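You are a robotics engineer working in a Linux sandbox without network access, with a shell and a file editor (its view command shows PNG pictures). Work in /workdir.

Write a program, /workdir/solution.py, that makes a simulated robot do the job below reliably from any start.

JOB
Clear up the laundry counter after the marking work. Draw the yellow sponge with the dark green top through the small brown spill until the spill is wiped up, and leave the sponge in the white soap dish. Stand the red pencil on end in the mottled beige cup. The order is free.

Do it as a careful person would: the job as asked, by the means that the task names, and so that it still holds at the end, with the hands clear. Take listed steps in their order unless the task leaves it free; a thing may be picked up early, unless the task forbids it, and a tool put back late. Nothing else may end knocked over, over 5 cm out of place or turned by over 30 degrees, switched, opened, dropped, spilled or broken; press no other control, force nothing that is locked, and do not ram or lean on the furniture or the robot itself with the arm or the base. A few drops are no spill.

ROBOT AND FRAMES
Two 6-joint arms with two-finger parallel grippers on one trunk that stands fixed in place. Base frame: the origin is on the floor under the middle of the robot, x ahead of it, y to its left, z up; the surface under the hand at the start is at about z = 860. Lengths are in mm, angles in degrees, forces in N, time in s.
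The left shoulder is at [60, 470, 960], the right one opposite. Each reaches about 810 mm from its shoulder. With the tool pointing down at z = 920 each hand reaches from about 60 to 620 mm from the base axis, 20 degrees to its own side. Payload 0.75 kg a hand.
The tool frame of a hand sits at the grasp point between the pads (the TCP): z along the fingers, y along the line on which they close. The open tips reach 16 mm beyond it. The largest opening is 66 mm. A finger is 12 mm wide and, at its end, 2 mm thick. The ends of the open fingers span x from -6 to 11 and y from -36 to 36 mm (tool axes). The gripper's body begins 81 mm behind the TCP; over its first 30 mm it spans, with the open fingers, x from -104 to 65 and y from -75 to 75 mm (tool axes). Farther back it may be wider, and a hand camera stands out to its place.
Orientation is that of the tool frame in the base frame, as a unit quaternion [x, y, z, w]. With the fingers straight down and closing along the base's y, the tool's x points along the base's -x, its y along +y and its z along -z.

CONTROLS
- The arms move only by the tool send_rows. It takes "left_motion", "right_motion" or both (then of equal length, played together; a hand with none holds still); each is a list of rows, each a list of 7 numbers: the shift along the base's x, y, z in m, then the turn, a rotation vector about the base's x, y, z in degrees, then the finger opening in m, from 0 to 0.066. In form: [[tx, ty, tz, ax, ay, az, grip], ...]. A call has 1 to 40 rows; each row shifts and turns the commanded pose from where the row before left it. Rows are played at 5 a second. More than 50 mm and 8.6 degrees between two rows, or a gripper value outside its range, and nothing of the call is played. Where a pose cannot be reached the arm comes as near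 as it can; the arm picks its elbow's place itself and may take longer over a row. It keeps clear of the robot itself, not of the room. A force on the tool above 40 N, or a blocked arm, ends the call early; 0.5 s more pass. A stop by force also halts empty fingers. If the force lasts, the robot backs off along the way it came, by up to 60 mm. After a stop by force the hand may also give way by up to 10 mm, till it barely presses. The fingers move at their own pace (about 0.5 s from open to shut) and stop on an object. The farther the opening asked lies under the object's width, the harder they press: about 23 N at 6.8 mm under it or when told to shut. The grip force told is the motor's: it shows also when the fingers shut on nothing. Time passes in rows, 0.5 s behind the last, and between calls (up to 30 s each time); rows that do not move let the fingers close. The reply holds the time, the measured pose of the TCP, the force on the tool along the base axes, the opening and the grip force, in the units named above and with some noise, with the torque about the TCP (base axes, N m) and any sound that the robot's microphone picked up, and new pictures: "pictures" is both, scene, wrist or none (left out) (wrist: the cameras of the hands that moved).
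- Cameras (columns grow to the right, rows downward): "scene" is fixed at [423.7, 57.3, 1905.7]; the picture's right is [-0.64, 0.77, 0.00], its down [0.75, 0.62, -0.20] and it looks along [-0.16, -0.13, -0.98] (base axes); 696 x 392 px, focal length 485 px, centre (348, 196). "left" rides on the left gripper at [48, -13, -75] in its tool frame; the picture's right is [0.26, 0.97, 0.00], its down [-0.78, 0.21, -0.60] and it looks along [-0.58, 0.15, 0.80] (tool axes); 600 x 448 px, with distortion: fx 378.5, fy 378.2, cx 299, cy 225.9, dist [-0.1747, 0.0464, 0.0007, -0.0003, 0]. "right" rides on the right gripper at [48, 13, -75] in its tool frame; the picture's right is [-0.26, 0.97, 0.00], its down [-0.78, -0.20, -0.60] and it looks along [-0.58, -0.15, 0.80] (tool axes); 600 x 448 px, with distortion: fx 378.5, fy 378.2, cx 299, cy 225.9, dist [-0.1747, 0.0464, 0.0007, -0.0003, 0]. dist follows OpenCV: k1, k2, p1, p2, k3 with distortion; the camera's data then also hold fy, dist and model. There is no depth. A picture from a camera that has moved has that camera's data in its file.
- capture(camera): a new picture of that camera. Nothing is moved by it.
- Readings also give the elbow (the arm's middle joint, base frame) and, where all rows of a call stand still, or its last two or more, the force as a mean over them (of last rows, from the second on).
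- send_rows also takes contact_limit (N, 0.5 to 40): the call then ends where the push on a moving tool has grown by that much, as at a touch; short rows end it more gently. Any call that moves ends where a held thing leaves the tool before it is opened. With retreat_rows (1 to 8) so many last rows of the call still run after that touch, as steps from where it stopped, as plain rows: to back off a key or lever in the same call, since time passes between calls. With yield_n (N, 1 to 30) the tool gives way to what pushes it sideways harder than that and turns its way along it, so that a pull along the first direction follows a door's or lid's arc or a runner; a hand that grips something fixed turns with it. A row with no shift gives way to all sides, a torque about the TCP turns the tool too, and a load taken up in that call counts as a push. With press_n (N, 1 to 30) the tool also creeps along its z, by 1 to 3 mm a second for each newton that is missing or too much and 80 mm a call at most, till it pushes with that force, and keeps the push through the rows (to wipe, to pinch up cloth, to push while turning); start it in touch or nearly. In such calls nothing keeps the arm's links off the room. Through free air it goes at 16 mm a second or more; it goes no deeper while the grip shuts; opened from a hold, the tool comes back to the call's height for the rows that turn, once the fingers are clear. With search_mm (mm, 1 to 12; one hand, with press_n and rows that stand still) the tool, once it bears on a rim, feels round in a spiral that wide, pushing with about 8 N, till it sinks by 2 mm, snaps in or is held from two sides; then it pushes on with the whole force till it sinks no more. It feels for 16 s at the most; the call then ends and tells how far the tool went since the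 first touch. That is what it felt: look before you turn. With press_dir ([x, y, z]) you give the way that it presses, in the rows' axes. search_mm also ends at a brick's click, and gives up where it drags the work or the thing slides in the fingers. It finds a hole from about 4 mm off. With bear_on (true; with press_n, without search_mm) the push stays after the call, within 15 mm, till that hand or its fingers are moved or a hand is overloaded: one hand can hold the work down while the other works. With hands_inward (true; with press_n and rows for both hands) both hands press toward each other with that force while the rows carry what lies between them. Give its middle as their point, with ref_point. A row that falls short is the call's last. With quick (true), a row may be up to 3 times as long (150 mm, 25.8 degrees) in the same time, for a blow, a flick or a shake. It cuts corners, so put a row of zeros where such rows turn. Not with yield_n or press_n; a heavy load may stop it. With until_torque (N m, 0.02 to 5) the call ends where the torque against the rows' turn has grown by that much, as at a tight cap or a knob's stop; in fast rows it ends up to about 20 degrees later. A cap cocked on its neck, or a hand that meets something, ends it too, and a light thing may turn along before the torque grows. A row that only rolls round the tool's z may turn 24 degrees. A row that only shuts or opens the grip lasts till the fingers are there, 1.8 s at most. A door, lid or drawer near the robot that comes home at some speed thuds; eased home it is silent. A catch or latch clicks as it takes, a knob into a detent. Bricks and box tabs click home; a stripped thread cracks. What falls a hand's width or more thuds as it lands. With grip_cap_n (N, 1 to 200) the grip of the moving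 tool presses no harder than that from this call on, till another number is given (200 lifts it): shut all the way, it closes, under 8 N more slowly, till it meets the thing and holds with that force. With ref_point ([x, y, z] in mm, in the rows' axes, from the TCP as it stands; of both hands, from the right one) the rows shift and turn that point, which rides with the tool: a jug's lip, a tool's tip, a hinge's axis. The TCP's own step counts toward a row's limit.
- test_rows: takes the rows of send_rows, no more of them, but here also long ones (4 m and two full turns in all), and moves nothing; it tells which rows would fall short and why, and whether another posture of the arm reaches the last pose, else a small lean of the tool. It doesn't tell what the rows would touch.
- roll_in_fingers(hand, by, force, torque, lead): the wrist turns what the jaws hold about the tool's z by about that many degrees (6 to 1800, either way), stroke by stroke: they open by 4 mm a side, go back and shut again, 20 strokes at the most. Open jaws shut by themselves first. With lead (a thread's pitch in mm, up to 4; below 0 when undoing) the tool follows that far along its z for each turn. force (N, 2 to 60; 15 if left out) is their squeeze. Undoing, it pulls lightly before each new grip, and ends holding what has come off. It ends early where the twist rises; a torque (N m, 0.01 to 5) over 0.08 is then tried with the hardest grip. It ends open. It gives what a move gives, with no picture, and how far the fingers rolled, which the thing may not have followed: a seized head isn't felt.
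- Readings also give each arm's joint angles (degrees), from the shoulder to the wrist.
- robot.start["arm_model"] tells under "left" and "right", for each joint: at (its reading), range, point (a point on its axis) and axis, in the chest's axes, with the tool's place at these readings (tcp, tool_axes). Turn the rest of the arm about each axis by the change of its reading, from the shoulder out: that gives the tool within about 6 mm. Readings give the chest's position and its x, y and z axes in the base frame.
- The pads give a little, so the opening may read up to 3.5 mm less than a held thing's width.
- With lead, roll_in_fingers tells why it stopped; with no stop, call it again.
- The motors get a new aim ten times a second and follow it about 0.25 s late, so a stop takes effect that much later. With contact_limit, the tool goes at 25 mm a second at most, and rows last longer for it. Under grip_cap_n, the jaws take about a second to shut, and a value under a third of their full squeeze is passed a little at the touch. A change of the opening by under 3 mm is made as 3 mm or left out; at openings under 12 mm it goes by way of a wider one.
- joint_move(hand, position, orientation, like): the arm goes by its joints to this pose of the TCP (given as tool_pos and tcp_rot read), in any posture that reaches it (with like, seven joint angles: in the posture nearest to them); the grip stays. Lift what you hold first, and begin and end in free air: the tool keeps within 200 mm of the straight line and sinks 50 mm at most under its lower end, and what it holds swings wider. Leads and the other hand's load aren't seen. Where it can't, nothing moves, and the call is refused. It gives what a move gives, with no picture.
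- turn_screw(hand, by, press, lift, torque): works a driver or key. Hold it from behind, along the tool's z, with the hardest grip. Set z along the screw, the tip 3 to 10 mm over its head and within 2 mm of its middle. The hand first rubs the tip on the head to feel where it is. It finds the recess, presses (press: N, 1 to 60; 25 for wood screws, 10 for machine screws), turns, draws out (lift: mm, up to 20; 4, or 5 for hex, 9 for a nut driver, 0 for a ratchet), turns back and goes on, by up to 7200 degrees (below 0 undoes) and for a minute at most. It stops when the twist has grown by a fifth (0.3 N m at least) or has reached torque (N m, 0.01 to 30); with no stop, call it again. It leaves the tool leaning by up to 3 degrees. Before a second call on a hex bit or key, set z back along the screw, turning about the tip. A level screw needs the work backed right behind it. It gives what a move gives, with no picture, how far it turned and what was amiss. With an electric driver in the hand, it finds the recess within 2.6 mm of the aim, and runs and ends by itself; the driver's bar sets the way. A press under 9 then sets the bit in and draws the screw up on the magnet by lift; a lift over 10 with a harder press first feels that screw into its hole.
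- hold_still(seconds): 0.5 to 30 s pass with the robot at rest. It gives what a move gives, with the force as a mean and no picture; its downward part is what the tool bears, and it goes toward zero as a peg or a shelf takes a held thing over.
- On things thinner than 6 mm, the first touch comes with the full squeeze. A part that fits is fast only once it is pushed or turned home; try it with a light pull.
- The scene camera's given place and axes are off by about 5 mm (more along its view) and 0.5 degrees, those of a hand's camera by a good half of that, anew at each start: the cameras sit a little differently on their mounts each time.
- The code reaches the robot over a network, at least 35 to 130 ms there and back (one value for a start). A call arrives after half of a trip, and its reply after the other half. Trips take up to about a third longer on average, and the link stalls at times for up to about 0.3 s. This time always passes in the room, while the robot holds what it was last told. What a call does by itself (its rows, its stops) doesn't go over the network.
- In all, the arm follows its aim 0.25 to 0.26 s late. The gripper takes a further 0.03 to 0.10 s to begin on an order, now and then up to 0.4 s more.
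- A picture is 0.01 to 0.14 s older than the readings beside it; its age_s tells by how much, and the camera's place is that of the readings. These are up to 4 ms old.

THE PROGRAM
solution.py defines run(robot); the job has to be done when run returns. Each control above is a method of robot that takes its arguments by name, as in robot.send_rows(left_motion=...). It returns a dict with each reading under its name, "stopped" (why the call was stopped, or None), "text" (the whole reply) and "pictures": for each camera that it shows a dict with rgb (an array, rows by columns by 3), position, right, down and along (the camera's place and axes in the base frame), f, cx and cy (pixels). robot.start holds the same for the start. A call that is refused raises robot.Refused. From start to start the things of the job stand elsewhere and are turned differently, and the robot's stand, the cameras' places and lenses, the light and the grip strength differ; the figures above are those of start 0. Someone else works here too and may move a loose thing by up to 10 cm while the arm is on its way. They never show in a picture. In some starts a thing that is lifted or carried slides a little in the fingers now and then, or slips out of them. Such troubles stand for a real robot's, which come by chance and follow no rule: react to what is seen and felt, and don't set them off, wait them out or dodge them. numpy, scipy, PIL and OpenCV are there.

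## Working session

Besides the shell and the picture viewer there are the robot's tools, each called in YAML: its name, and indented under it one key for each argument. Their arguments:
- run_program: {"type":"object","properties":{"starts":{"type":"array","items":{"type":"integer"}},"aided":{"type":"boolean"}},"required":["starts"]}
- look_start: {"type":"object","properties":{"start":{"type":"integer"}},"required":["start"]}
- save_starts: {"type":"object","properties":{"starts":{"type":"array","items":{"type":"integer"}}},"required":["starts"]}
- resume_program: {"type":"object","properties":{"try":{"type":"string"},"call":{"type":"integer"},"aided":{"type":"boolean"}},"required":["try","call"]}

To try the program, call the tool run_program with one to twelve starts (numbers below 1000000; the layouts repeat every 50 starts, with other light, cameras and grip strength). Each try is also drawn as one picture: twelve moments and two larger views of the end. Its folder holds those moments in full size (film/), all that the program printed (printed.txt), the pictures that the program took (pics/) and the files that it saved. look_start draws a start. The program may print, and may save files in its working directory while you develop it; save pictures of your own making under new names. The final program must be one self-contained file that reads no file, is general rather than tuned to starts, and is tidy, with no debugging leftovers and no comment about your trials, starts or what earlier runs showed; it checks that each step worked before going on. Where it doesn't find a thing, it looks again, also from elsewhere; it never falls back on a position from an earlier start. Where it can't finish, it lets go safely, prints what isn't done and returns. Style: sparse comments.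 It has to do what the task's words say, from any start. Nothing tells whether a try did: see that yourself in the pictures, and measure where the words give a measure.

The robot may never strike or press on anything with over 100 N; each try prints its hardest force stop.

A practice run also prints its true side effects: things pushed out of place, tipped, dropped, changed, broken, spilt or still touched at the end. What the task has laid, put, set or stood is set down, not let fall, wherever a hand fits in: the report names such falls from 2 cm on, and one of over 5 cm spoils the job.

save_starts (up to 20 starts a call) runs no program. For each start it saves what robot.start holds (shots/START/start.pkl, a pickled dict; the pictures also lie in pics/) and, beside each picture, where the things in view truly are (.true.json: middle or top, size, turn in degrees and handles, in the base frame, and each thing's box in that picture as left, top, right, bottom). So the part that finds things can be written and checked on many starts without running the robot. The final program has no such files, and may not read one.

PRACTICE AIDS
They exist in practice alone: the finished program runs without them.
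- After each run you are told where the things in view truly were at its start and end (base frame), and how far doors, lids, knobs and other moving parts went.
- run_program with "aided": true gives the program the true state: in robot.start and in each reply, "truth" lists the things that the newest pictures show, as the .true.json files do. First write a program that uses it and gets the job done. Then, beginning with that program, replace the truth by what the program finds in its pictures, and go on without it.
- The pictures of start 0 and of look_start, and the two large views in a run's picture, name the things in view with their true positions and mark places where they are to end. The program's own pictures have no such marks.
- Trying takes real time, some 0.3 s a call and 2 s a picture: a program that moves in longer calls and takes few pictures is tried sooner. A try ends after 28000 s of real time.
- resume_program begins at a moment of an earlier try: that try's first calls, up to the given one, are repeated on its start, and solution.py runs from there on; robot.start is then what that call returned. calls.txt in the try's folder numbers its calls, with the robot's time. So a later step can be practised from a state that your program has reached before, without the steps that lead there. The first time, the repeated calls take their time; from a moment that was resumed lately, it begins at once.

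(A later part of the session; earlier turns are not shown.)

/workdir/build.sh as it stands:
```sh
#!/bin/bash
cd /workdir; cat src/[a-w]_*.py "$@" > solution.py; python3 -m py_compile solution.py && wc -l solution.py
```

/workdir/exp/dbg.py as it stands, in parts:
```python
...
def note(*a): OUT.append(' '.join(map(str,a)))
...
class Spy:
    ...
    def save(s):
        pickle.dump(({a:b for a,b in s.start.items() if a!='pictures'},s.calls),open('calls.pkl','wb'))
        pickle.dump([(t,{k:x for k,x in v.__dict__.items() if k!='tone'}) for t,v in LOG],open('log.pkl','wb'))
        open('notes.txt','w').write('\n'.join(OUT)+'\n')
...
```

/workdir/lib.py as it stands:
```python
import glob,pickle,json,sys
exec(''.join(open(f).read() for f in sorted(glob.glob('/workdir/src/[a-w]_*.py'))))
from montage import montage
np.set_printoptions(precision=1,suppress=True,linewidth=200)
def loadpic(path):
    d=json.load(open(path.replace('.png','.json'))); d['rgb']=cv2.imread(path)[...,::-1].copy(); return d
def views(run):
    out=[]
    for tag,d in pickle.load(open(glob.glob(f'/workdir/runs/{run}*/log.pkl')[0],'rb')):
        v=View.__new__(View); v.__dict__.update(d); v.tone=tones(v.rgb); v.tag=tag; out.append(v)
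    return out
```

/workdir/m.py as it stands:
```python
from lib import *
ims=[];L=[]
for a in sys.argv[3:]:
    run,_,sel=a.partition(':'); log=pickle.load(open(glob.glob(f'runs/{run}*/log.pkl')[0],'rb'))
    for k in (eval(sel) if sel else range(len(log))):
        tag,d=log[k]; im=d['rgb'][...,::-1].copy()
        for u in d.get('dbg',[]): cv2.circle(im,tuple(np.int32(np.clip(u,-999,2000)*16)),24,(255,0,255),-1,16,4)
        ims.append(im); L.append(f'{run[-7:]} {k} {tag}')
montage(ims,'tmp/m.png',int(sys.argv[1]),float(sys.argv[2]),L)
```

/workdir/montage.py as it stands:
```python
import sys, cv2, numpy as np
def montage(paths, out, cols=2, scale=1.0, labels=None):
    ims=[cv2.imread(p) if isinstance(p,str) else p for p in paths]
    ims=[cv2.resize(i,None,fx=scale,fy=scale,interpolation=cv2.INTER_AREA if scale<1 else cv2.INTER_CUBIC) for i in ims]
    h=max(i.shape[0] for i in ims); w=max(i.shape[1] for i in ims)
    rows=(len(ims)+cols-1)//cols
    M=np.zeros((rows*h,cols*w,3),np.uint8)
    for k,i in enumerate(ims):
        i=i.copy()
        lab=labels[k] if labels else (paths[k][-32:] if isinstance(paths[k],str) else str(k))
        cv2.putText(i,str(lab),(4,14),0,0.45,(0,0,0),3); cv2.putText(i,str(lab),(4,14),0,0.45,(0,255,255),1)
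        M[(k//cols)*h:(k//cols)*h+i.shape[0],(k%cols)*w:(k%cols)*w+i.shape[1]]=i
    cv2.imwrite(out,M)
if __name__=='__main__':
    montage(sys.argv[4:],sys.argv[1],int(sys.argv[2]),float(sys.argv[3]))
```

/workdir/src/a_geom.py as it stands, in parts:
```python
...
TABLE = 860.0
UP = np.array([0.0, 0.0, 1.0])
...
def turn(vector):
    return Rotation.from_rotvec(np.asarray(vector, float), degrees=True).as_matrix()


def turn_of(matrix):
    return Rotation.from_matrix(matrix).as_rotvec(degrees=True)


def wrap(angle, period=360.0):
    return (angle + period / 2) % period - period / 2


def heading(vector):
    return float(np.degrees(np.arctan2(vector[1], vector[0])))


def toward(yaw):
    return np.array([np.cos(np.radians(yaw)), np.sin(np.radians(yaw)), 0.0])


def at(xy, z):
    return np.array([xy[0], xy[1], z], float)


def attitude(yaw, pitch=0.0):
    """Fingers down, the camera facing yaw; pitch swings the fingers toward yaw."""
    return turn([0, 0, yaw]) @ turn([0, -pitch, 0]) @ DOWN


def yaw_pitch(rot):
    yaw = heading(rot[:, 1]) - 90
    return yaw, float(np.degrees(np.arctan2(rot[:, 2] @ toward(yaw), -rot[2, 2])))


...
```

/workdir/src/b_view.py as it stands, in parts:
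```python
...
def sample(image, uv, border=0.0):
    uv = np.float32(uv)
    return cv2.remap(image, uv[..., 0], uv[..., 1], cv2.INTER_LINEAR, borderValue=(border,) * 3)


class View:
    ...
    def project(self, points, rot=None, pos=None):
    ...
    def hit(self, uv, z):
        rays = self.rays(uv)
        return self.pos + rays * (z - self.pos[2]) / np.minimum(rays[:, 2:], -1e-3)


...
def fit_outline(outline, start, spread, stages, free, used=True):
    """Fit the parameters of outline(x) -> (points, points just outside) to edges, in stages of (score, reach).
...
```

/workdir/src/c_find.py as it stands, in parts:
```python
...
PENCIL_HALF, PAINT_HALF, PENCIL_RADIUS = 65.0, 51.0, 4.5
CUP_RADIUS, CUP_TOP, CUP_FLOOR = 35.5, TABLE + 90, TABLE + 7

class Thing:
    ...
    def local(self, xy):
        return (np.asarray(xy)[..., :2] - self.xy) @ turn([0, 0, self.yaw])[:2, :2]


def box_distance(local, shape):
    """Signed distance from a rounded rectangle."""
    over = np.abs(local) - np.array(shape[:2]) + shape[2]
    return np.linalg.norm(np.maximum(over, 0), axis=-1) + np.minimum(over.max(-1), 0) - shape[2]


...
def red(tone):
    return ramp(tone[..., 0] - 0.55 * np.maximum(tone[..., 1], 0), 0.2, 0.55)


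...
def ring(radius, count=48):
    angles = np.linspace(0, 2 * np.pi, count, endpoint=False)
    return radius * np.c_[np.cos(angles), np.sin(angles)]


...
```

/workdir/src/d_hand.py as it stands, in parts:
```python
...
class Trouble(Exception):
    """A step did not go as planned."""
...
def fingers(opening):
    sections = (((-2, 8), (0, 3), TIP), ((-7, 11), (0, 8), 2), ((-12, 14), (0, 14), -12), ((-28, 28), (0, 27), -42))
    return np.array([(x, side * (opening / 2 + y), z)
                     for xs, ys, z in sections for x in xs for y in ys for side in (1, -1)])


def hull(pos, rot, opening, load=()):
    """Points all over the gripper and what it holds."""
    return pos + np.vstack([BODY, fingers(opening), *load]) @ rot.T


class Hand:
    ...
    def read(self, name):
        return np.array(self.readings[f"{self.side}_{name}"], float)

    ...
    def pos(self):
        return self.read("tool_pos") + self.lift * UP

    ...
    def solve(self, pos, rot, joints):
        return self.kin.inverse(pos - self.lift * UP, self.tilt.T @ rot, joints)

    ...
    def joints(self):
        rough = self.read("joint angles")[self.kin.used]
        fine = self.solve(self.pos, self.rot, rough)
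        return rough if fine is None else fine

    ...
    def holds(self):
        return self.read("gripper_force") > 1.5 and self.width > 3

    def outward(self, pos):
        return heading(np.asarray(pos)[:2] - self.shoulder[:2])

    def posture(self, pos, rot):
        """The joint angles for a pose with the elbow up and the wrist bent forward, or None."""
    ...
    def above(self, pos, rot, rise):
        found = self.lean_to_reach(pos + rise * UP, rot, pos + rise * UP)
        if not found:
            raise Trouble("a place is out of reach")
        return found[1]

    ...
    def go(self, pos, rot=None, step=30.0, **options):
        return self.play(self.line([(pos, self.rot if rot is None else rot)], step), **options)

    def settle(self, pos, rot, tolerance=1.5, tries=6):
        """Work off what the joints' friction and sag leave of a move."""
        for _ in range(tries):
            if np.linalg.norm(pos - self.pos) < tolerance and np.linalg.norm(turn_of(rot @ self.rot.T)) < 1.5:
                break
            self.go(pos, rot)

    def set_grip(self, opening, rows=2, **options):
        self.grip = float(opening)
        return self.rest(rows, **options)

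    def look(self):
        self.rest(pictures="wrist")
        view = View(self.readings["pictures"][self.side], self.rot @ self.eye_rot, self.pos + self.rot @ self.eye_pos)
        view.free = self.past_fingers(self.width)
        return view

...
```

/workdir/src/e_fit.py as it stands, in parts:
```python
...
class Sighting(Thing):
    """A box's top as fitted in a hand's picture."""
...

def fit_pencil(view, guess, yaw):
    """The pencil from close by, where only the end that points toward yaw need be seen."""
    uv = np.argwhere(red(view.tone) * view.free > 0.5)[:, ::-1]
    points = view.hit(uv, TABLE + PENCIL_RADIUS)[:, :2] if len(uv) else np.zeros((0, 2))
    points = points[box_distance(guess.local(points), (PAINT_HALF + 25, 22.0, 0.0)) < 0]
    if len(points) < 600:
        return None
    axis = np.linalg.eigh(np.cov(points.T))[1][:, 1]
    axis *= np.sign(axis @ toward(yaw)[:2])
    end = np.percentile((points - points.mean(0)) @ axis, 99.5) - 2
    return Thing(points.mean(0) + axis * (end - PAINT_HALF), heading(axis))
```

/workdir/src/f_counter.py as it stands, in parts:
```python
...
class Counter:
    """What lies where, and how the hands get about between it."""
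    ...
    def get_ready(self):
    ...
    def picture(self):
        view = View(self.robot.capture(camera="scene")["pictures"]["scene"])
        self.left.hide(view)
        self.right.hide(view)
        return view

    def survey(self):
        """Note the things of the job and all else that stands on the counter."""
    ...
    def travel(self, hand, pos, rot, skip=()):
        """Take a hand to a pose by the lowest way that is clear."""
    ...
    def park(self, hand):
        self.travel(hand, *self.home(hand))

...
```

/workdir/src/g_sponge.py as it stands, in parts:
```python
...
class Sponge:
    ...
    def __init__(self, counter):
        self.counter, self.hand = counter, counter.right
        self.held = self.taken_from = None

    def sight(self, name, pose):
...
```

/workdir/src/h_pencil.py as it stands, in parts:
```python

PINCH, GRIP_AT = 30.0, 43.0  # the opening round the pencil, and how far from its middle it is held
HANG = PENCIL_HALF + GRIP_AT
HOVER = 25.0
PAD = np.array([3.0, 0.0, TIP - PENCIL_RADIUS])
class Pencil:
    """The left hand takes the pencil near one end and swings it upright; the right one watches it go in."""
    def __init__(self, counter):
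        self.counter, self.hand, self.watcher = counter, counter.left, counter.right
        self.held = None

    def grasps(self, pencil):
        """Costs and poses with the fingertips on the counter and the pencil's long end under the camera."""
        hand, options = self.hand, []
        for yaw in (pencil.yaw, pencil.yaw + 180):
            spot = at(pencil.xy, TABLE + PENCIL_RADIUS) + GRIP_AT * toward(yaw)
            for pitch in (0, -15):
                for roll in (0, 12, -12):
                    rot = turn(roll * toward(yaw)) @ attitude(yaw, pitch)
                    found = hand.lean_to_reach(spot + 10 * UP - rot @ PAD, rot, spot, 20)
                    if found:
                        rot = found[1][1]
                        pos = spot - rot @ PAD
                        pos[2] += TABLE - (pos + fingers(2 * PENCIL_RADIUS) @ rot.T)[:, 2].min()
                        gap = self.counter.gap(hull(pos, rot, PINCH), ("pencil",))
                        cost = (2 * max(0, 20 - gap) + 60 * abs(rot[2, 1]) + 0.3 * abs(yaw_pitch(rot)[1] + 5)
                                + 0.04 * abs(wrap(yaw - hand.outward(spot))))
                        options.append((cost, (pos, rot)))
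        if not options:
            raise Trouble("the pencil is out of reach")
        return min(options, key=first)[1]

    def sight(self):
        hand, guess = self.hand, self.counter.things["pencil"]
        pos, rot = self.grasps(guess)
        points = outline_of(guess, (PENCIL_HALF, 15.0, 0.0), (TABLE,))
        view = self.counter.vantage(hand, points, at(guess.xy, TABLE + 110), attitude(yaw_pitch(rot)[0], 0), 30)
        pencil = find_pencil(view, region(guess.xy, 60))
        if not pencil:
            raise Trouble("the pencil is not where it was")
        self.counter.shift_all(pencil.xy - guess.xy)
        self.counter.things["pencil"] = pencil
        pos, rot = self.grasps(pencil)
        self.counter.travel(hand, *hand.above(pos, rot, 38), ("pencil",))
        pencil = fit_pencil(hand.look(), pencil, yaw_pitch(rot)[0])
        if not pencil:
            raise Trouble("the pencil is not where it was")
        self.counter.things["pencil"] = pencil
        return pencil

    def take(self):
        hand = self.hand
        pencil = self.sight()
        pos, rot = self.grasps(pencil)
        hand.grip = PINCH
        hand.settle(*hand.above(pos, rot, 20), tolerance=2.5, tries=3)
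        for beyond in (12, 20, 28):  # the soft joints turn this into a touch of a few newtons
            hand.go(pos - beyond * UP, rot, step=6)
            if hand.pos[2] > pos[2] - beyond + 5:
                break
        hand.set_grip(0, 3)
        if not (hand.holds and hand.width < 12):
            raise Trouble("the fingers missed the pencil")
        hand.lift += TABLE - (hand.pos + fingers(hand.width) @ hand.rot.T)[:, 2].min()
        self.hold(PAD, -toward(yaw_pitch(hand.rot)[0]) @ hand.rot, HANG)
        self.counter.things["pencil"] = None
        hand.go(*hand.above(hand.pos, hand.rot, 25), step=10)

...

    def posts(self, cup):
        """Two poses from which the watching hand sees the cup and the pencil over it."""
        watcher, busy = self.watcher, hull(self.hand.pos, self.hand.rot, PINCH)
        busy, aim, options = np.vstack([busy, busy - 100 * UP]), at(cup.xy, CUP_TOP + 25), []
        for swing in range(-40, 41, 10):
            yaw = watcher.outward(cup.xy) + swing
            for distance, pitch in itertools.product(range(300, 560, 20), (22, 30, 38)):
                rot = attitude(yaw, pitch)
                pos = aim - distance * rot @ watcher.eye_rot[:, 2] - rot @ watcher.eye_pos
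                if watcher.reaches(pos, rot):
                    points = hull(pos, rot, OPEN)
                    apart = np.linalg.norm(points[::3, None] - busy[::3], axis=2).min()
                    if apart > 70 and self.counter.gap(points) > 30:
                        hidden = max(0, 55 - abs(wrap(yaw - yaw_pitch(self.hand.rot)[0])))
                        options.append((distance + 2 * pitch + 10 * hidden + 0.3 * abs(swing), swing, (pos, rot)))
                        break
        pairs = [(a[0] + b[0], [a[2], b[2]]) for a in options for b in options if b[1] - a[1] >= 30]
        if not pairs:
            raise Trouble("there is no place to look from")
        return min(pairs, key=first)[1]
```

View /workdir/tmp/m.png

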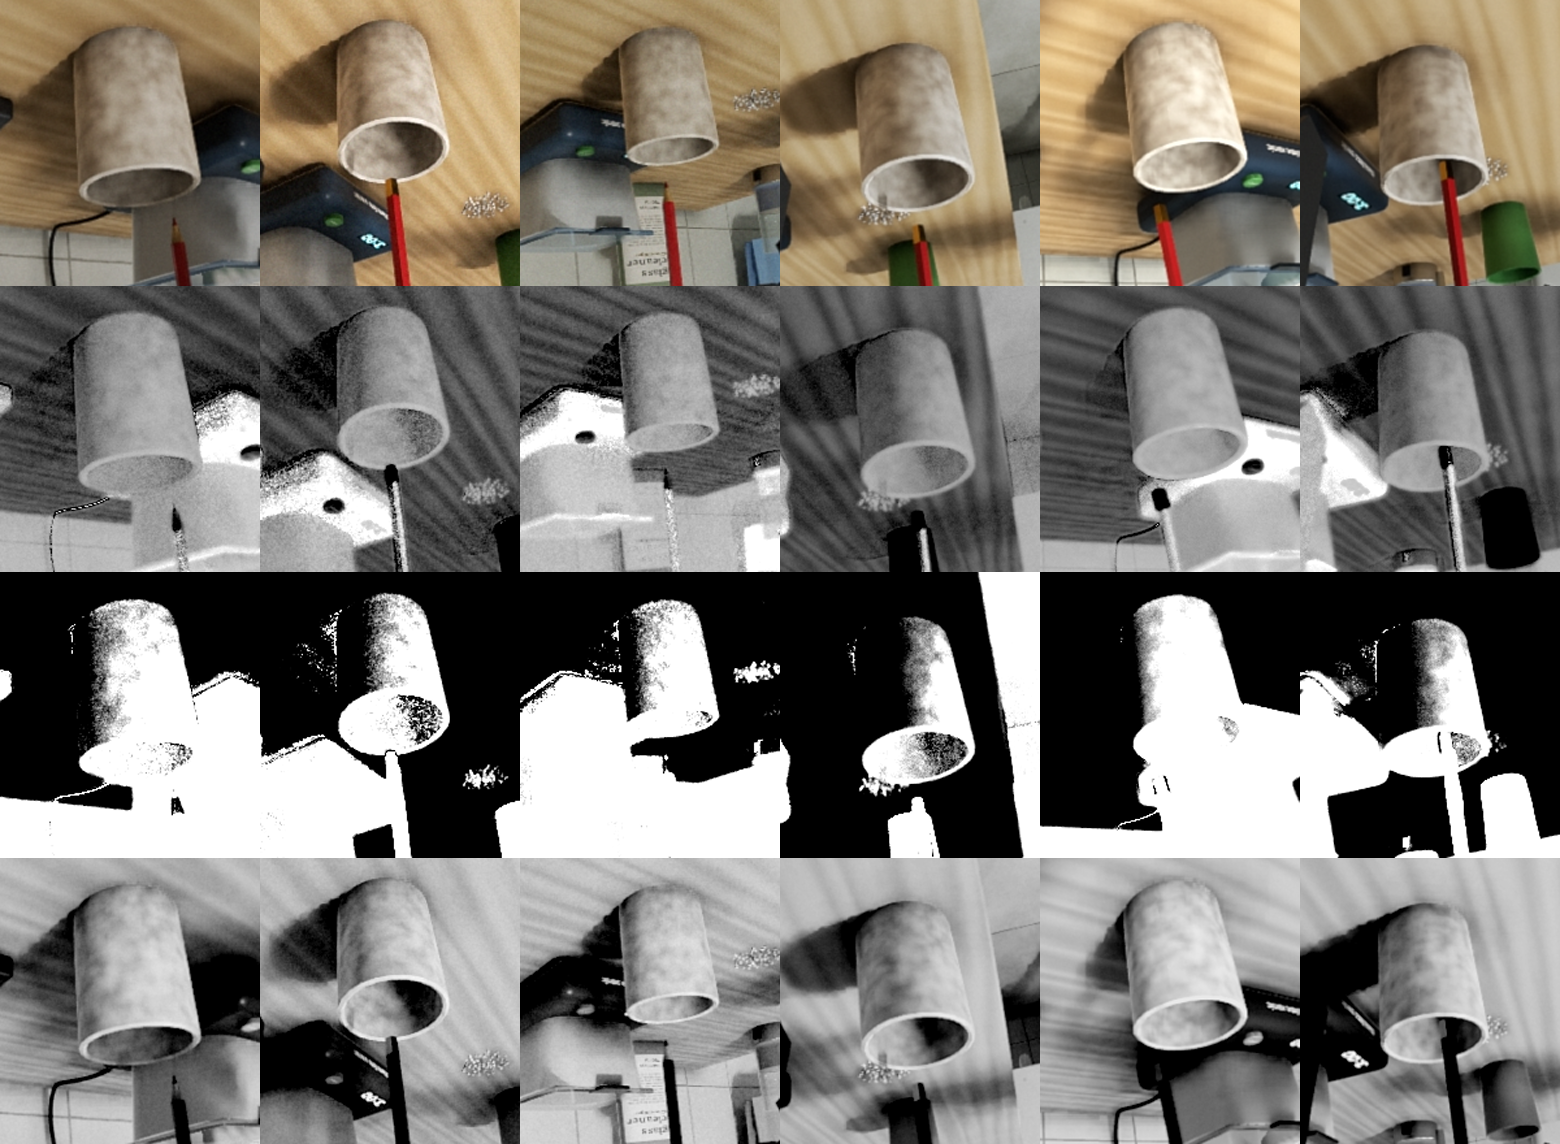

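```bash
cd /workdir && python3 - <<'E'
p='/workdir/src/e_fit.py'; s=open(p).read()
a=s.index('def fit_pencil')
s=s[:a]+'''def paint_pixels(view, near):
    """The pixels of the largest red patch among those for which near holds."""
    mask = red(view.tone) * view.free > 0.5
    uv = np.argwhere(mask)[:, ::-1]
    if len(uv):
        mask[uv[:, 1], uv[:, 0]] = near(uv)
    labels, count = ndimage.label(ndimage.binary_closing(mask, iterations=2))
    return np.argwhere(labels == 1 + np.argmax(np.bincount(labels.ravel())[1:]))[:, ::-1] if count else uv[:0]


def long_axis(points, way):
    """Both ends of a strip of points; the second lies toward way."""
    middle, axis = points.mean(0), np.linalg.eigh(np.cov(points.T))[1][:, -1]
    axis *= 1 if axis @ way > 0 else -1
    return middle + np.percentile((points - middle) @ axis, [0.5, 99.5])[:, None] * axis


def fit_pencil(view, guess, yaw):
    """The pencil from close by, where only the end that points toward yaw need be seen."""
    def laid(uv):
        return view.hit(uv, TABLE + PENCIL_RADIUS)[:, :2]

    uv = paint_pixels(view, lambda uv: box_distance(guess.local(laid(uv)), (PAINT_HALF + 25, 22.0, 0.0)) < 0)
    if len(uv) < 600:
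        return None
    start, end = long_axis(laid(uv), toward(yaw)[:2])
    return Thing(end - (PAINT_HALF + 2) * toward(heading(end - start))[:2], heading(end - start))


def cup_edges():
    """Edges of the cup seen from -x and above, about the middle of its rim, and the way to their darker side."""
    round_, sides = np.c_[ring(1.0, 36), np.zeros(36)], np.array([[0, 1.0, 0], [0, -1.0, 0]])
    far, near = round_[round_[:, 0] > -0.1], round_[round_[:, 0] < -0.2]
    parts = [(CUP_RADIUS * far, far), (CUP_INSIDE * round_, -round_),
             ((CUP_RADIUS - 1.5) * near + (TABLE - CUP_TOP) * UP, near)]
    parts += [((CUP_RADIUS - 0.01 * depth) * sides - depth * UP, sides) for depth in range(6, 88, 5)]
    return [np.vstack(column) for column in zip(*parts)]


def fit_cup(view, guess):
    """The cup from the side: it is bluer than the wood and the shadows, and its rim is the brightest part."""
    points, darker = cup_edges()
    middle = at(guess.xy, CUP_TOP)
    frame = turn([0, 0, heading(middle - view.pos)])

    def outline(x):
        rot = turn([x[3], x[4], 0]) @ turn([0, 0, heading(middle + x[:3] - view.pos)])
        return [view.project(middle + x[:3] + (points + out * darker) @ rot.T) for out in (0.0, 0.5)]

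    blue = view.tone[..., 2] - view.tone[..., 1]
    slope = np.dstack(np.gradient(cv2.GaussianBlur(blue, (0, 0), 1.6))[::-1])
    slope *= (view.free / (0.03 + np.linalg.norm(slope, axis=2)))[..., None]
    uv, outside = outline(np.zeros(5))
    normals = (outside - uv) / np.linalg.norm(outside - uv, axis=1, keepdims=True)
    shifts = np.array(list(itertools.product(range(-45, 46, 15), range(-56, 57, 2), range(-36, 37, 2)))) @ frame.T
    places = view.project(middle + shifts[:, None] + points @ frame.T)
    votes = -(sample(np.float32(slope), places) * normals).sum(2).mean(1)
    x, share, _ = fit_outline(outline, np.r_[shifts[np.argmax(votes)], 0, 0], [30, 30, 30, 3, 3],
                              [(blue, reach) for reach in (5, 4, 3)], view.free)
    view.dbg = outline(x)[0]
    return Sighting(middle + x[:3], turn([x[3], x[4], 0]), share) if share > 0.6 else None


def seen_from_cup(view, cup):
    """The view with its camera placed as it stands to the middle of the cup's rim."""
    moved = copy.copy(view)
    moved.rot, moved.pos = cup.rot.T @ view.rot, (view.pos - cup.centre) @ cup.rot
    return moved


def pencil_rays(view):
    """Rays to the upper and the lower end of the red that shows over the cup, in a view seen from the cup; or None."""
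    ahead = toward(heading(-view.pos))

    def beside_cup(uv):
        rays = view.rays(uv)
        return view.pos - rays * (view.pos @ ahead) / np.maximum(rays @ ahead, 0.1)[:, None]

    uv = paint_pixels(view, lambda uv: np.linalg.norm(beside_cup(uv) - 50 * UP, axis=1) < 150)
    if len(uv) < 40:
        return None
    rays = long_axis(beside_cup(uv), -UP) - view.pos
    return rays / np.linalg.norm(rays, axis=1, keepdims=True)


def hanging_pencil(views):
    """The pencil's lower end, and the way it points, from two views seen from the cup; or None."""
    rays = [pencil_rays(view) for view in views]
    if any(pair is None for pair in rays):
        return None
    across = [np.eye(3) - np.outer(low, low) for _, low in rays]
    end = np.linalg.solve(sum(across), sum(a @ view.pos for a, view in zip(across, views)))
    way = np.cross(*(np.cross(*pair) for pair in rays))
    way *= -np.sign(way[2]) / np.linalg.norm(way)
    if np.linalg.norm(across[0] @ (end - views[0].pos)) > 6:
        return None
    return end + (PENCIL_HALF - PAINT_HALF) * way, way
'''
open(p,'w').write(s)
p='/workdir/src/c_find.py'; s=open(p).read()
s=s.replace("CUP_RADIUS, CUP_TOP, CUP_FLOOR = 35.5, TABLE + 90, TABLE + 7","CUP_RADIUS, CUP_INSIDE, CUP_TOP, CUP_FLOOR = 35.5, 31.5, TABLE + 90, TABLE + 7")
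open(p,'w').write(s)
E
cat > u2.py <<'E'
from lib import *
import time
ims=[]
for run in sys.argv[1:]:
    V=[v for v in views(run)[5:] if getattr(v,'side','')=='right'][:2]; W=[]
    for v in V:
        T={t['name']:t for t in v.truth}; c=np.array(T['brush cup']['centre']); t0=time.time()
        f=fit_cup(v,Thing(c[:2]+np.random.uniform(-15,15,2))); print(run,f and (f.centre-at(c,950),f.tilt,round(f.score,2)),round(time.time()-t0,2))
        im=v.rgb[...,::-1].copy()
        for u in v.dbg: cv2.circle(im,tuple(np.int32(u*16)),12,(255,0,255),-1,16,4)
        u=v.project(at(c,925)).astype(int); ims.append(im[max(u[1]-100,0):max(u[1]-100,0)+220,u[0]-100:u[0]+100])
        if f: W.append(seen_from_cup(v,f))
    r=len(W)==2 and hanging_pencil(W)
    if r: print('    end',r[0],'way',r[1]*57,'centre',r[0]-65*r[1],'true',np.array(T['eye pencil']['centre'])-at(c,950),T['eye pencil'].get('tilt'))
montage(ims,'tmp/m.png',6,1.3,['']*24)
E
python3 u2.py 018_start5 019_start3 019_start16 019_start19 019_start11 019_start20
```

```text
018_start5 (array([-0.4,  0. , 12.2]), array([ 2.6,  0. , -0. ]), 0.86) 0.28
018_start5 (array([ 8.7, -1.6, 10. ]), array([ 0.9,  0.9, -0. ]), 0.87) 0.2
    end [ 8.2 33.3 14.4] way [ -4.8  -6.2 -56.5] centre [13.7 40.4 78.7] true [12. 40. 78.] 86
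019_start3 (array([ 1. , -8.5, -7.2]), array([-0.2,  0.6,  0. ]), 0.85) 0.19
019_start3 (array([-1.8, -4. , -3.3]), array([-0.1,  1. ,  0. ]), 0.83) 0.2
    end [ 2.5 -3.5 18.3] way [  0.    0.5 -57. ] centre [ 2.5 -4.2 83.3] true [ 1. -5. 88.] 90
019_start16 (array([-14.2,   6.4,  -2.9]), array([ 0.6,  1.6, -0. ]), 0.8) 0.19
019_start16 (array([-10.1,   5.7,  20.9]), array([ 2.8,  0.4, -0. ]), 0.75) 0.19
    end [ 4.8 -7.3 25.1] way [ -2.1   0.2 -57. ] centre [ 7.2 -7.6 90. ] true [ 5. -9. 90.] 89
019_start19 (array([-3.7,  3. , 13.5]), array([ 2.5,  0.7, -0. ]), 0.83) 0.19
019_start19 (array([ 1.8,  4.9, 12.9]), array([ 1.1,  0.6, -0. ]), 0.77) 0.19
    end [ 5.8 12.1 18.8] way [ -0.4  -0.  -57. ] centre [ 6.2 12.1 83.8] true [ 6. 11. 88.] 90
019_start11 (array([-7.3,  5.5,  4.6]), array([-0.2, -1.4, -0. ]), 0.84) 0.19
019_start11 (array([-6.3,  2.1,  6.5]), array([ 0.6, -1.2,  0. ]), 0.82) 0.19
    end [ 17.2 -14.9  18.2] way [  5.3   0.  -56.7] centre [ 11.1 -14.9  82.9] true [ 13. -14.  86.] 93
019_start20 (array([-3.8, -0.5,  7.2]), array([ 2.4,  1.5, -0. ]), 0.81) 0.19
019_start20 (array([ 3.4,  0.7, 13.3]), array([ 1.8,  1.6, -0. ]), 0.78) 0.2
    end [-17.5 -28.9  -2.3] way [ -0.2  -1.3 -57. ] centre [-17.3 -27.4  62.6] true [-15. -26.  69.] 92
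```

View /workdir/tmp/m.png

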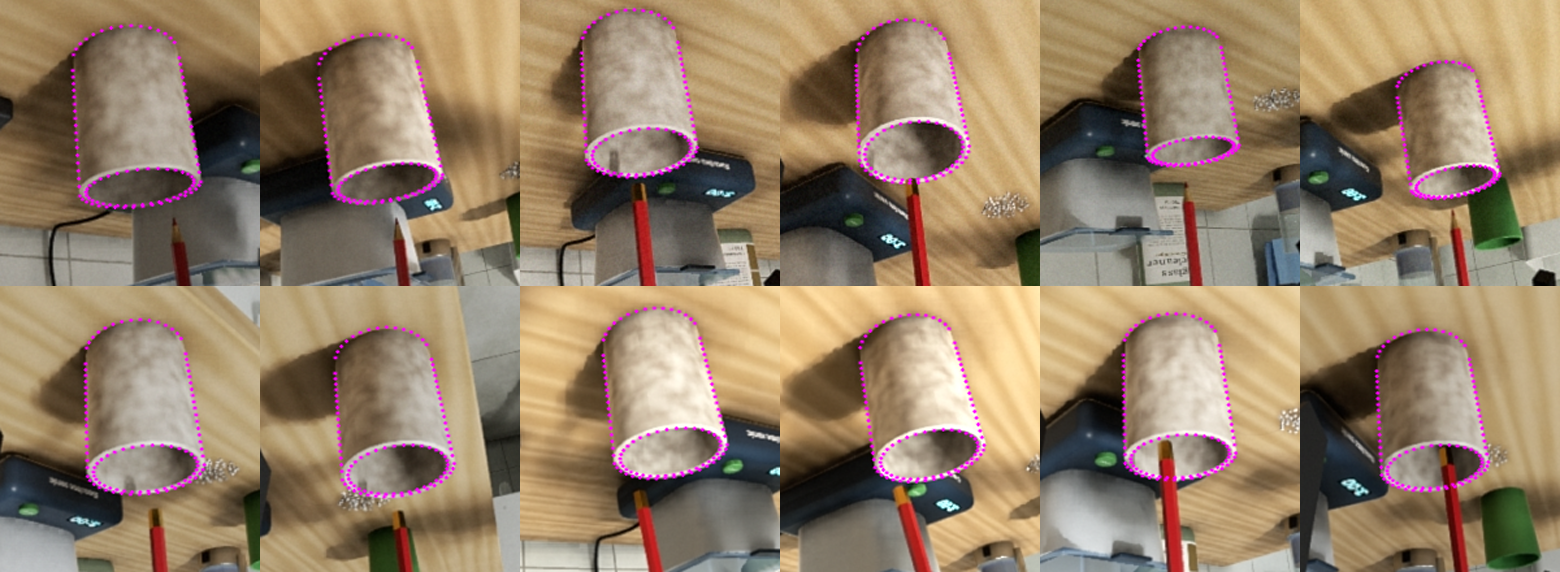

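```bash
cd /workdir && python3 - <<'E'
p='/workdir/src/h_pencil.py'; s=open(p).read()
s=s.replace("PINCH, GRIP_AT = 30.0, 43.0","PINCH, GRIP_AT = 30.0, 40.0").replace("HOVER = 25.0","HOVER, BOTTOM = 32.0, CUP_FLOOR + 2 - CUP_TOP  # heights of its lower end over the cup's rim")
s=s.replace("        self.held = None\n","        self.held = self.taken_from = None\n",1)
s=s.replace("def grasps(self, pencil):\n        \"\"\"Costs and poses with","def grasp(self, pencil):\n        \"\"\"The best pose with").replace("self.grasps(","self.grasp(")
s=s.replace('''                                + 0.04 * abs(wrap(yaw - hand.outward(spot))))''','''                                + max(0, self.counter.front + 20 - spot[0]) + 0.04 * abs(wrap(yaw - hand.outward(spot)))
                                + 0.04 * abs(wrap(yaw - yaw_pitch(hand.rot)[0])))''')
a=s.index('    def take(self)'); b=s.index('    def posts(self')
s=s[:a]+'''    def touch_down(self, pos, rot):
        """Aim a little under the counter; the soft joints make a light touch of that."""
        hand = self.hand
        hand.settle(*hand.above(pos, rot, 20), tolerance=2.5, tries=3)
        for beyond in (8, 14, 20, 26):
            hand.go(pos - beyond * UP, rot, step=6)
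            if hand.pos[2] > pos[2] - beyond + 4:
                return
        raise Trouble("the fingers did not reach the counter")

    def take(self):
        hand = self.hand
        self.taken_from = self.grasp(self.sight())
        hand.grip = PINCH
        self.touch_down(*self.taken_from)
        hand.set_grip(0, 3)
        if not (hand.holds and 6 < hand.width < 12):
            raise Trouble("the fingers missed the pencil")
        self.hold(-toward(yaw_pitch(hand.rot)[0]))
        self.counter.things["pencil"] = None
        hand.go(*hand.above(hand.pos, hand.rot, 25), step=10)

    def hold(self, way):
        """Note the way in which the long end points from the fingers."""
        self.held = way @ self.hand.rot
        self.hand.load = [PAD + np.linspace(HANG - 2 * PENCIL_HALF, HANG, 14)[:, None] * self.held]

    def let_go(self):
        self.held, self.hand.load = None, []
        self.hand.set_grip(PINCH, 4)

    def put_back(self):
        hand, (pos, rot) = self.hand, self.taken_from
        way = rot @ self.held
        rot = turn(np.degrees(np.arcsin(-way[2])) * toward(heading(way) - 90)) @ rot
        self.counter.travel(hand, *hand.above(pos, rot, 30))
        hand.go(pos - 3 * UP, rot, step=6)
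        self.let_go()

    def upright(self, rim, yaw, slant, heights):
        """Poses with the pencil's end at heights over the rim, on a slanting line through the middle of the cup."""
        rot = attitude(yaw, 90 - slant - np.degrees(np.arctan2(self.held[2], self.held[0])))
        way = rot @ self.held
        return [(rim - 40 * UP + way * ((z + 40) / way[2] - HANG) - rot @ PAD, rot) for z in heights]

    def approach(self, rim):
        """The heading and slant with which the pencil goes into the cup."""
        hand, options = self.hand, []
        for swing, slant in itertools.product(range(-80, 81, 10), (0, 6, 12, 18)):
            yaw = hand.outward(rim) + swing
            poses = self.upright(rim, yaw, slant, (HOVER + 15, 0, BOTTOM))
            postures = [hand.posture(*pose) for pose in poses]
            if min(map(hand.kin.margin, postures)) > 8:
                points = hull(*poses[-1], PINCH)
                gap = min(self.counter.gap(points, ("cup",)), points[:, 2].min() - TABLE)
                bend, twist = min(joints[4] for joints in postures), max(abs(joints[3]) for joints in postures)
                cost = (0.5 * slant + max(0, yaw_pitch(poses[0][1])[1] - 86) + 2 * max(0, 35 - gap) + max(0, 35 - bend)
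                        + 0.1 * (abs(swing) + twist) + 0.3 * max(0, 90 - wrap(self.watcher.outward(rim) - yaw)))
                options.append((cost, yaw, slant))
        if not options:
            raise Trouble("the cup is out of reach")
        return min(options)[1:]

'''+s[b:]
s+='''
    def watch(self, post):
        """The watching hand's view from a post, as seen from the cup."""
        self.counter.travel(self.watcher, *post)
        view = self.watcher.look()
        cup = fit_cup(view, self.counter.things["cup"])
        if not cup:
            raise Trouble("the cup is not where it was")
        return seen_from_cup(view, cup)

    def shows_in_cup(self, post):
        """Whether the red goes out of sight behind the near half of the rim."""
        view = self.watch(post)
        rays = pencil_rays(view)
        if rays is None:
            return False
        spot = view.pos - rays[1] * view.pos[2] / rays[1][2]
        return np.linalg.norm(spot) < CUP_RADIUS + 12 and spot @ toward(heading(view.pos)) > -8

    def line_up(self):
        """Bring the pencil over the cup; the way in, the watcher's last post and the hand's heading."""
        hand, counter, cup = self.hand, self.counter, self.counter.things["cup"]
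        rim = at(cup.xy, CUP_TOP)
        yaw, slant = self.approach(rim)
        counter.travel(hand, *self.upright(rim, yaw, slant, [HOVER])[0])
        posts = self.posts(cup)
        for _ in range(4):
            posts.reverse()
            seen = hanging_pencil([self.watch(post) for post in posts])
            if not hand.holds:
                raise Trouble("the pencil left the fingers")
            if seen:
                end, way = seen
                self.hold(way)
                rim = hand.pos + hand.rot @ PAD + HANG * way - end
                poses = self.upright(rim, yaw, slant, (HOVER, 12, BOTTOM))
                far = np.linalg.norm((poses[0][0] - hand.pos)[:2]) > 22 or np.linalg.norm(turn_of(poses[0][1] @ hand.rot.T)) > 9
                hand.go(hand.pos + max(0, 15 - end[2]) * UP)
                hand.go(*poses[0], step=12)
                if not far:
                    return poses[1:], posts[-1], yaw
        raise Trouble("the pencil could not be lined up with the cup")

    def stand(self):
        hand = self.hand
        (mouth, bottom), post, yaw = self.line_up()
        hand.settle(*mouth, tolerance=2.5, tries=3)
        try:
            if hand.go(*bottom, step=7) or not self.shows_in_cup(post):
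                raise Trouble("the pencil did not go into the cup")
        except Trouble:
            hand.go(*hand.above(*mouth, 25), step=12)
            raise
        hand.settle(*bottom, tolerance=2.5, tries=2)
        self.let_go()
        hand.go(*hand.above(hand.pos - 55 * toward(yaw), hand.rot, 25), step=10)
        if not self.shows_in_cup(post):
            raise Trouble("the pencil does not stand in the cup")
'''
open(p,'w').write(s)
E
cat > exp/e12.py <<'E'


_hp=hanging_pencil
def hanging_pencil(v):
    r=_hp(v); note('    hang',r and (r[0],r[1]*57)); return r
_pr=pencil_rays
def pencil_rays(view):
    r=_pr(view)
    if r is not None:
        spot=view.pos-r[1]*view.pos[2]/r[1][2]; note('      spot',spot@turn([0,0,heading(view.pos)]))
    return r
def run(robot):
    robot=Spy(robot)
    try:
        C=Counter(robot); C.get_ready(); v=C.survey(); P=Pencil(C); L,R=C.left,C.right
        P.take(); P.stand()
        C.park(R); C.park(L); C.picture()
    except Trouble as t: print(t)
    finally: robot.save()
E
./build.sh exp/dbg.py exp/e12.py
```

```text
1489 solution.py
```

run_program:
  starts: [5,20,2,17]

```text
start 5: the program ran to its end; ended at 76 s after 43 calls; force stops 0; side effects: bath sponge was laid on the spill, not wiped over it; picture: runs/020_start5/film.png
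truly, at the start (base frame, mm): sponge middle [410.0, -4.0, 876.0]; soap dish middle [548.0, -257.0, 868.0], turned 157.0 degrees; eye pencil middle [381.0, 158.0, 864.0], turned -113.0 degrees; brush cup middle [565.0, 187.0, 905.0], turned 49.0 degrees; ultrasonic cleaner start button middle [571.0, 320.0, 909.0], slid to -0.0 (shut 0.0, open 4.0); green wiping cloth middle [462.0, -422.0, 863.0], its own corners [[363.0, -318.0, 863.0], [357.0, -516.0, 863.0], [556.0, -522.0, 864.0], [562.0, -325.0, 865.0]], 100% lying open
truly, at the end (base frame, mm): sponge middle [410.0, -4.0, 876.0]; soap dish middle [548.0, -257.0, 868.0], turned 157.0 degrees; eye pencil middle [550.0, 200.0, 931.0], turned -94.0 degrees; brush cup middle [565.0, 187.0, 905.0], turned 49.0 degrees; green wiping cloth middle [462.0, -422.0, 863.0], its own corners [[363.0, -318.0, 863.0], [357.0, -516.0, 863.0], [556.0, -522.0, 864.0], [562.0, -325.0, 865.0]], 100% lying open; mixing cup middle [470.0, 600.0, 903.0], turned -90.0 degrees; ultrasonic cleaner start button middle [571.0, 320.0, 909.0], slid to -0.0 (shut 0.0, open 4.0)
truly, parts that move: ultrasonic cleaner start button slides from 0 (shut) to 4 (open) mm: -0 at the start, -0 to -0 on the way, -0 at the end; ultrasonic cleaner lid turns from 0 (shut) to 105 (open) degrees: -0 at the start, -0 to -0 on the way, -0 at the end; towel warmer door turns from 0 (shut) to 110 (open) degrees: 0 at the start, 0 to 0 on the way, 0 at the end; battery charger spring contact slides from 0 (shut) to 4 (open) mm: -0 at the start, -0 to -0 on the way, -0 at the end; cleaning cupboard left door turns from 0 (shut) to 100 (open) degrees: 0 at the start, 0 to 0 on the way, 0 at the end

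start 20: the program ran to its end; ended at 44 s after 23 calls; force stops 0; side effects: eye pencil is still touched; bath sponge was laid on the spill, not wiped over it; picture: runs/020_start20/film.png
truly, at the start (base frame, mm): sponge middle [328.0, -136.0, 876.0]; soap dish middle [608.0, -174.0, 868.0], turned 172.0 degrees; eye pencil middle [324.0, 142.0, 864.0], turned 15.0 degrees; brush cup middle [421.0, 257.0, 905.0], turned -51.0 degrees; ultrasonic cleaner start button middle [521.0, 270.0, 909.0], slid to -0.0 (shut 0.0, open 4.0); ultrasonic cleaner lid middle [608.0, 310.0, 984.0], turned to -0.0 degrees (shut 0.0, open 105.0)
truly, at the end (base frame, mm): sponge middle [328.0, -136.0, 876.0]; soap dish middle [608.0, -174.0, 868.0], turned 172.0 degrees; eye pencil middle [412.0, 214.0, 1049.0], turned 15.0 degrees; brush cup middle [386.0, 298.0, 905.0], turned -51.0 degrees; ultrasonic cleaner start button middle [521.0, 270.0, 909.0], slid to -0.0 (shut 0.0, open 4.0); ultrasonic cleaner lid middle [608.0, 310.0, 984.0], turned to -0.0 degrees (shut 0.0, open 105.0); ultrasonic cleaner middle [592.0, 310.0, 920.0], turned -90.0 degrees; battery charger middle [650.0, 50.0, 875.0], turned -90.0 degrees; battery charger spring contact middle [689.0, 81.0, 886.0], slid to -0.0 (shut 0.0, open 4.0); mixing cup middle [420.0, 550.0, 903.0], turned -90.0 degrees; battery charger spring contact middle [689.0, 60.0, 886.0], slid to -0.0 (shut 0.0, open 4.0); battery charger spring contact middle [689.0, 39.0, 886.0], slid to -0.0 (shut 0.0, open 4.0); battery charger spring contact middle [689.0, 18.0, 886.0], slid to -0.0 (shut 0.0, open 4.0)
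truly, parts that move: ultrasonic cleaner start button slides from 0 (shut) to 4 (open) mm: -0 at the start, -0 to -0 on the way, -0 at the end; ultrasonic cleaner lid turns from 0 (shut) to 105 (open) degrees: -0 at the start, -0 to -0 on the way, -0 at the end; towel warmer door turns from 0 (shut) to 110 (open) degrees: 0 at the start, 0 to 0 on the way, 0 at the end; battery charger spring contact slides from 0 (shut) to 4 (open) mm: -0 at the start, -0 to -0 on the way, -0 at the end; cleaning cupboard left door turns from 0 (shut) to 100 (open) degrees: 0 at the start, 0 to 0 on the way, 0 at the end
the cup is not where it was

start 2: the program ran to its end; ended at 46 s after 22 calls; force stops 0; side effects: eye pencil is still touched; bath sponge was laid on the spill, not wiped over it; picture: runs/020_start2/film.png
truly, at the start (base frame, mm): sponge middle [364.0, -131.0, 876.0]; soap dish middle [601.0, -198.0, 868.0], turned -21.0 degrees; eye pencil middle [314.0, 135.0, 864.0], turned -14.0 degrees; brush cup middle [404.0, 377.0, 905.0], turned 159.0 degrees; green wiping cloth middle [412.0, -372.0, 863.0], its own corners [[313.0, -268.0, 863.0], [307.0, -466.0, 863.0], [506.0, -472.0, 864.0], [512.0, -275.0, 865.0]], 100% lying open
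truly, at the end (base frame, mm): sponge middle [364.0, -131.0, 876.0]; soap dish middle [601.0, -198.0, 868.0], turned -21.0 degrees; eye pencil middle [427.0, 371.0, 1072.0], turned 28.0 degrees; brush cup middle [404.0, 377.0, 905.0], turned 159.0 degrees; ultrasonic cleaner start button middle [521.0, 370.0, 909.0], slid to -0.0 (shut 0.0, open 4.0); ultrasonic cleaner lid middle [608.0, 410.0, 984.0], turned to -0.0 degrees (shut 0.0, open 105.0); ultrasonic cleaner middle [592.0, 410.0, 920.0], turned -90.0 degrees; mixing cup middle [420.0, 650.0, 903.0], turned -90.0 degrees; battery charger spring contact middle [689.0, 181.0, 886.0], slid to -0.0 (shut 0.0, open 4.0); battery charger middle [650.0, 150.0, 875.0], turned -90.0 degrees; battery charger spring contact middle [689.0, 160.0, 886.0], slid to -0.0 (shut 0.0, open 4.0); battery charger spring contact middle [689.0, 139.0, 886.0], slid to -0.0 (shut 0.0, open 4.0); silver polish jar middle [740.0, 493.0, 1403.0], turned -98.0 degrees
truly, parts that move: ultrasonic cleaner lid turns from 0 (shut) to 105 (open) degrees: -0 at the start, -0 to -0 on the way, -0 at the end; ultrasonic cleaner start button slides from 0 (shut) to 4 (open) mm: -0 at the start, -0 to -0 on the way, -0 at the end; towel warmer door turns from 0 (shut) to 110 (open) degrees: 0 at the start, 0 to 0 on the way, 0 at the end; battery charger spring contact slides from 0 (shut) to 4 (open) mm: -0 at the start, -0 to -0 on the way, -0 at the end
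the cup is not where it was

start 17: the program ran to its end; ended at 59 s after 30 calls; force stops 0; side effects: eye pencil is still touched; bath sponge was laid on the spill, not wiped over it; picture: runs/020_start17/film.png
truly, at the start (base frame, mm): sponge middle [339.0, -193.0, 876.0]; soap dish middle [544.0, -196.0, 868.0], turned -171.0 degrees; eye pencil middle [353.0, 98.0, 864.0], turned 135.0 degrees; brush cup middle [512.0, 216.0, 905.0], turned 40.0 degrees; green wiping cloth middle [412.0, -422.0, 863.0], its own corners [[313.0, -318.0, 863.0], [307.0, -516.0, 863.0], [506.0, -522.0, 864.0], [512.0, -325.0, 865.0]], 100% lying open; ultrasonic cleaner start button middle [521.0, 320.0, 909.0], slid to -0.0 (shut 0.0, open 4.0); ultrasonic cleaner lid middle [608.0, 360.0, 984.0], turned to -0.0 degrees (shut 0.0, open 105.0)
truly, at the end (base frame, mm): sponge middle [339.0, -193.0, 876.0]; soap dish middle [544.0, -196.0, 868.0], turned -171.0 degrees; eye pencil middle [524.0, 216.0, 1047.0], turned -100.0 degrees; brush cup middle [512.0, 216.0, 905.0], turned 40.0 degrees; ultrasonic cleaner lid middle [608.0, 360.0, 984.0], turned to -0.0 degrees (shut 0.0, open 105.0); ultrasonic cleaner start button middle [521.0, 320.0, 909.0], slid to -0.0 (shut 0.0, open 4.0); ultrasonic cleaner middle [592.0, 360.0, 920.0], turned -90.0 degrees; battery charger middle [650.0, 100.0, 875.0], turned -90.0 degrees; battery charger spring contact middle [689.0, 68.0, 886.0], slid to -0.0 (shut 0.0, open 4.0); battery charger cord middle [820.0, 135.0, 891.0]; ultrasonic cleaner cord middle [811.0, 367.0, 890.0]; ultrasonic cleaner plug middle [888.0, 360.0, 1020.0], turned -90.0 degrees; jewel bath bottle middle [714.0, 88.0, 1462.0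], turned -94.0 degrees; ironing water bottle middle [751.0, 166.0, 1462.0], turned -93.0 degrees; mixing cup middle [420.0, 600.0, 903.0], turned -90.0 degrees
truly, parts that move: ultrasonic cleaner start button slides from 0 (shut) to 4 (open) mm: -0 at the start, -0 to -0 on the way, -0 at the end; ultrasonic cleaner lid turns from 0 (shut) to 105 (open) degrees: -0 at the start, -0 to -0 on the way, -0 at the end; towel warmer door turns from 0 (shut) to 110 (open) degrees: 0 at the start, 0 to 0 on the way, 0 at the end; hand vacuum power button slides from 0 (shut) to 2 (open) mm: -0 at the start, -0 to -0 on the way, -0 at the end; battery charger spring contact slides from 0 (shut) to 4 (open) mm: -0 at the start, -0 to -0 on the way, -0 at the end
the cup is not where it was
```

```bash
cd /workdir && tail -n +8 runs/020_start5/notes.txt | cut -c1-170; for s in 2 17; do tail -n +8 runs/020_start$s/notes.txt | cut -c1-170; done; python3 m.py 4 0.7 "020_start5:[-5,-4,-3,-2]" "020_start2:[-1]" "020_start17:[-2,-1]" "020_start20:[-1]"
```

```text
     fit_pencil {'xy': array([387.1, 171.9]), 'yaw': np.float64(-29.32), 'score': np.float64(1.0)}
7 call 22 stand/line_up/watch right [ 511.   -19.  1024.1] [82. 38.] 65.9 0.1
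     fit_cup {'yaw': np.float64(0.01), 'score': np.float64(0.8), 'centre': array([574. , 185.3, 960.2]), 'tilt': array([ 1.1,  0.7, -0. ])}
8 call 24 stand/line_up/watch right [ 423.4   57.5 1029. ] [53. 38.] 65.9 0.0
     fit_cup {'yaw': np.float64(-0.0), 'score': np.float64(0.83), 'centre': array([563.8, 187.3, 962.5]), 'tilt': array([ 2.6, -0.2,  0. ])}
      spot [-221.9    5.8    0. ]
      spot [-186.9  -20.9    0. ]
    hang (array([12.6, 29.5, 21.6]), array([ -3.6,  -5.5, -56.6]))
9 call 28 stand/line_up/watch right [ 424.3   56.4 1027.6] [52. 38.] 65.9 0.0
     fit_cup {'yaw': np.float64(0.01), 'score': np.float64(0.83), 'centre': array([564.5, 187.8, 961.7]), 'tilt': array([ 2.3,  0.6, -0. ])}
10 call 30 stand/line_up/watch right [ 509.1  -20.1 1034.8] [82. 38.] 65.9 0.0
     fit_cup {'yaw': np.float64(0.0), 'score': np.float64(0.81), 'centre': array([574.1, 185.7, 959.8]), 'tilt': array([ 0.9,  0.5, -0. ])}
      spot [-246.   -15.8    0. ]
      spot [-244.2   -3.9    0. ]
    hang (array([ 1.3, 11.6, 31.5]), array([ -2.3,  -7.3, -56.5]))
11 call 36 stand/shows_in_cup/watch right [ 509.1  -18.7 1036.2] [82. 38.] 65.9 0.1
     fit_cup {'yaw': np.float64(0.0), 'score': np.float64(0.61), 'centre': array([576. , 190.5, 958. ]), 'tilt': array([ 0.3,  1.4, -0. ])}
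      spot [29.5 -2.9  0. ]
12 call 40 stand/shows_in_cup/watch right [ 509.8  -17.3 1040.7] [82. 38.] 65.9 0.0
     fit_cup {'yaw': np.float64(0.01), 'score': np.float64(0.8), 'centre': array([575.1, 189.6, 958.8]), 'tilt': array([ 0.9,  0.9, -0. ])}
      spot [ 27.4 -17.6   0. ]
13 call 43 scene
     fit_pencil {'xy': array([318.9, 136.9]), 'yaw': np.float64(-104.05), 'score': np.float64(1.0)}
7 call 20 stand/line_up/watch right [ 353.   101.1 1046. ] [88. 37.] 66.0 0.0
     fit_cup {'yaw': np.float64(-0.0), 'score': np.float64(0.61), 'centre': array([403.1, 371.9, 944.9]), 'tilt': array([-0.8,  0.5,  0. ])}
8 call 22 stand/line_up/watch right [ 219.2  166.3 1052.7] [58. 38.] 66.0 0.1
     fit_cup None
     fit_pencil {'xy': array([350.3,  89.1]), 'yaw': np.float64(-138.33), 'score': np.float64(1.0)}
7 call 21 stand/line_up/watch right [ 427.1   24.6 1046.3] [76. 29.] 66.0 0.1
     fit_cup {'yaw': np.float64(-0.03), 'score': np.float64(0.85), 'centre': array([502.9, 223.2, 964.9]), 'tilt': array([ 1.4, -2.5,  0. ])}
8 call 23 stand/line_up/watch right [ 337.7   84.1 1033.8] [47. 39.] 66.0 0.0
     fit_cup {'yaw': np.float64(0.0), 'score': np.float64(0.8), 'centre': array([500.7, 230. , 961.9]), 'tilt': array([-0.1, -1.2, -0. ])}
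      spot [-143.6   26.4    0. ]
      spot [-271.4   36.8    0. ]
    hang (array([ 11.4, -15.7,  34.4]), array([ -3.5,  -2.3, -56.8]))
9 call 29 stand/shows_in_cup/watch right [ 338.2   81.6 1027.4] [47. 38.] 66.0 0.1
     fit_cup None
```

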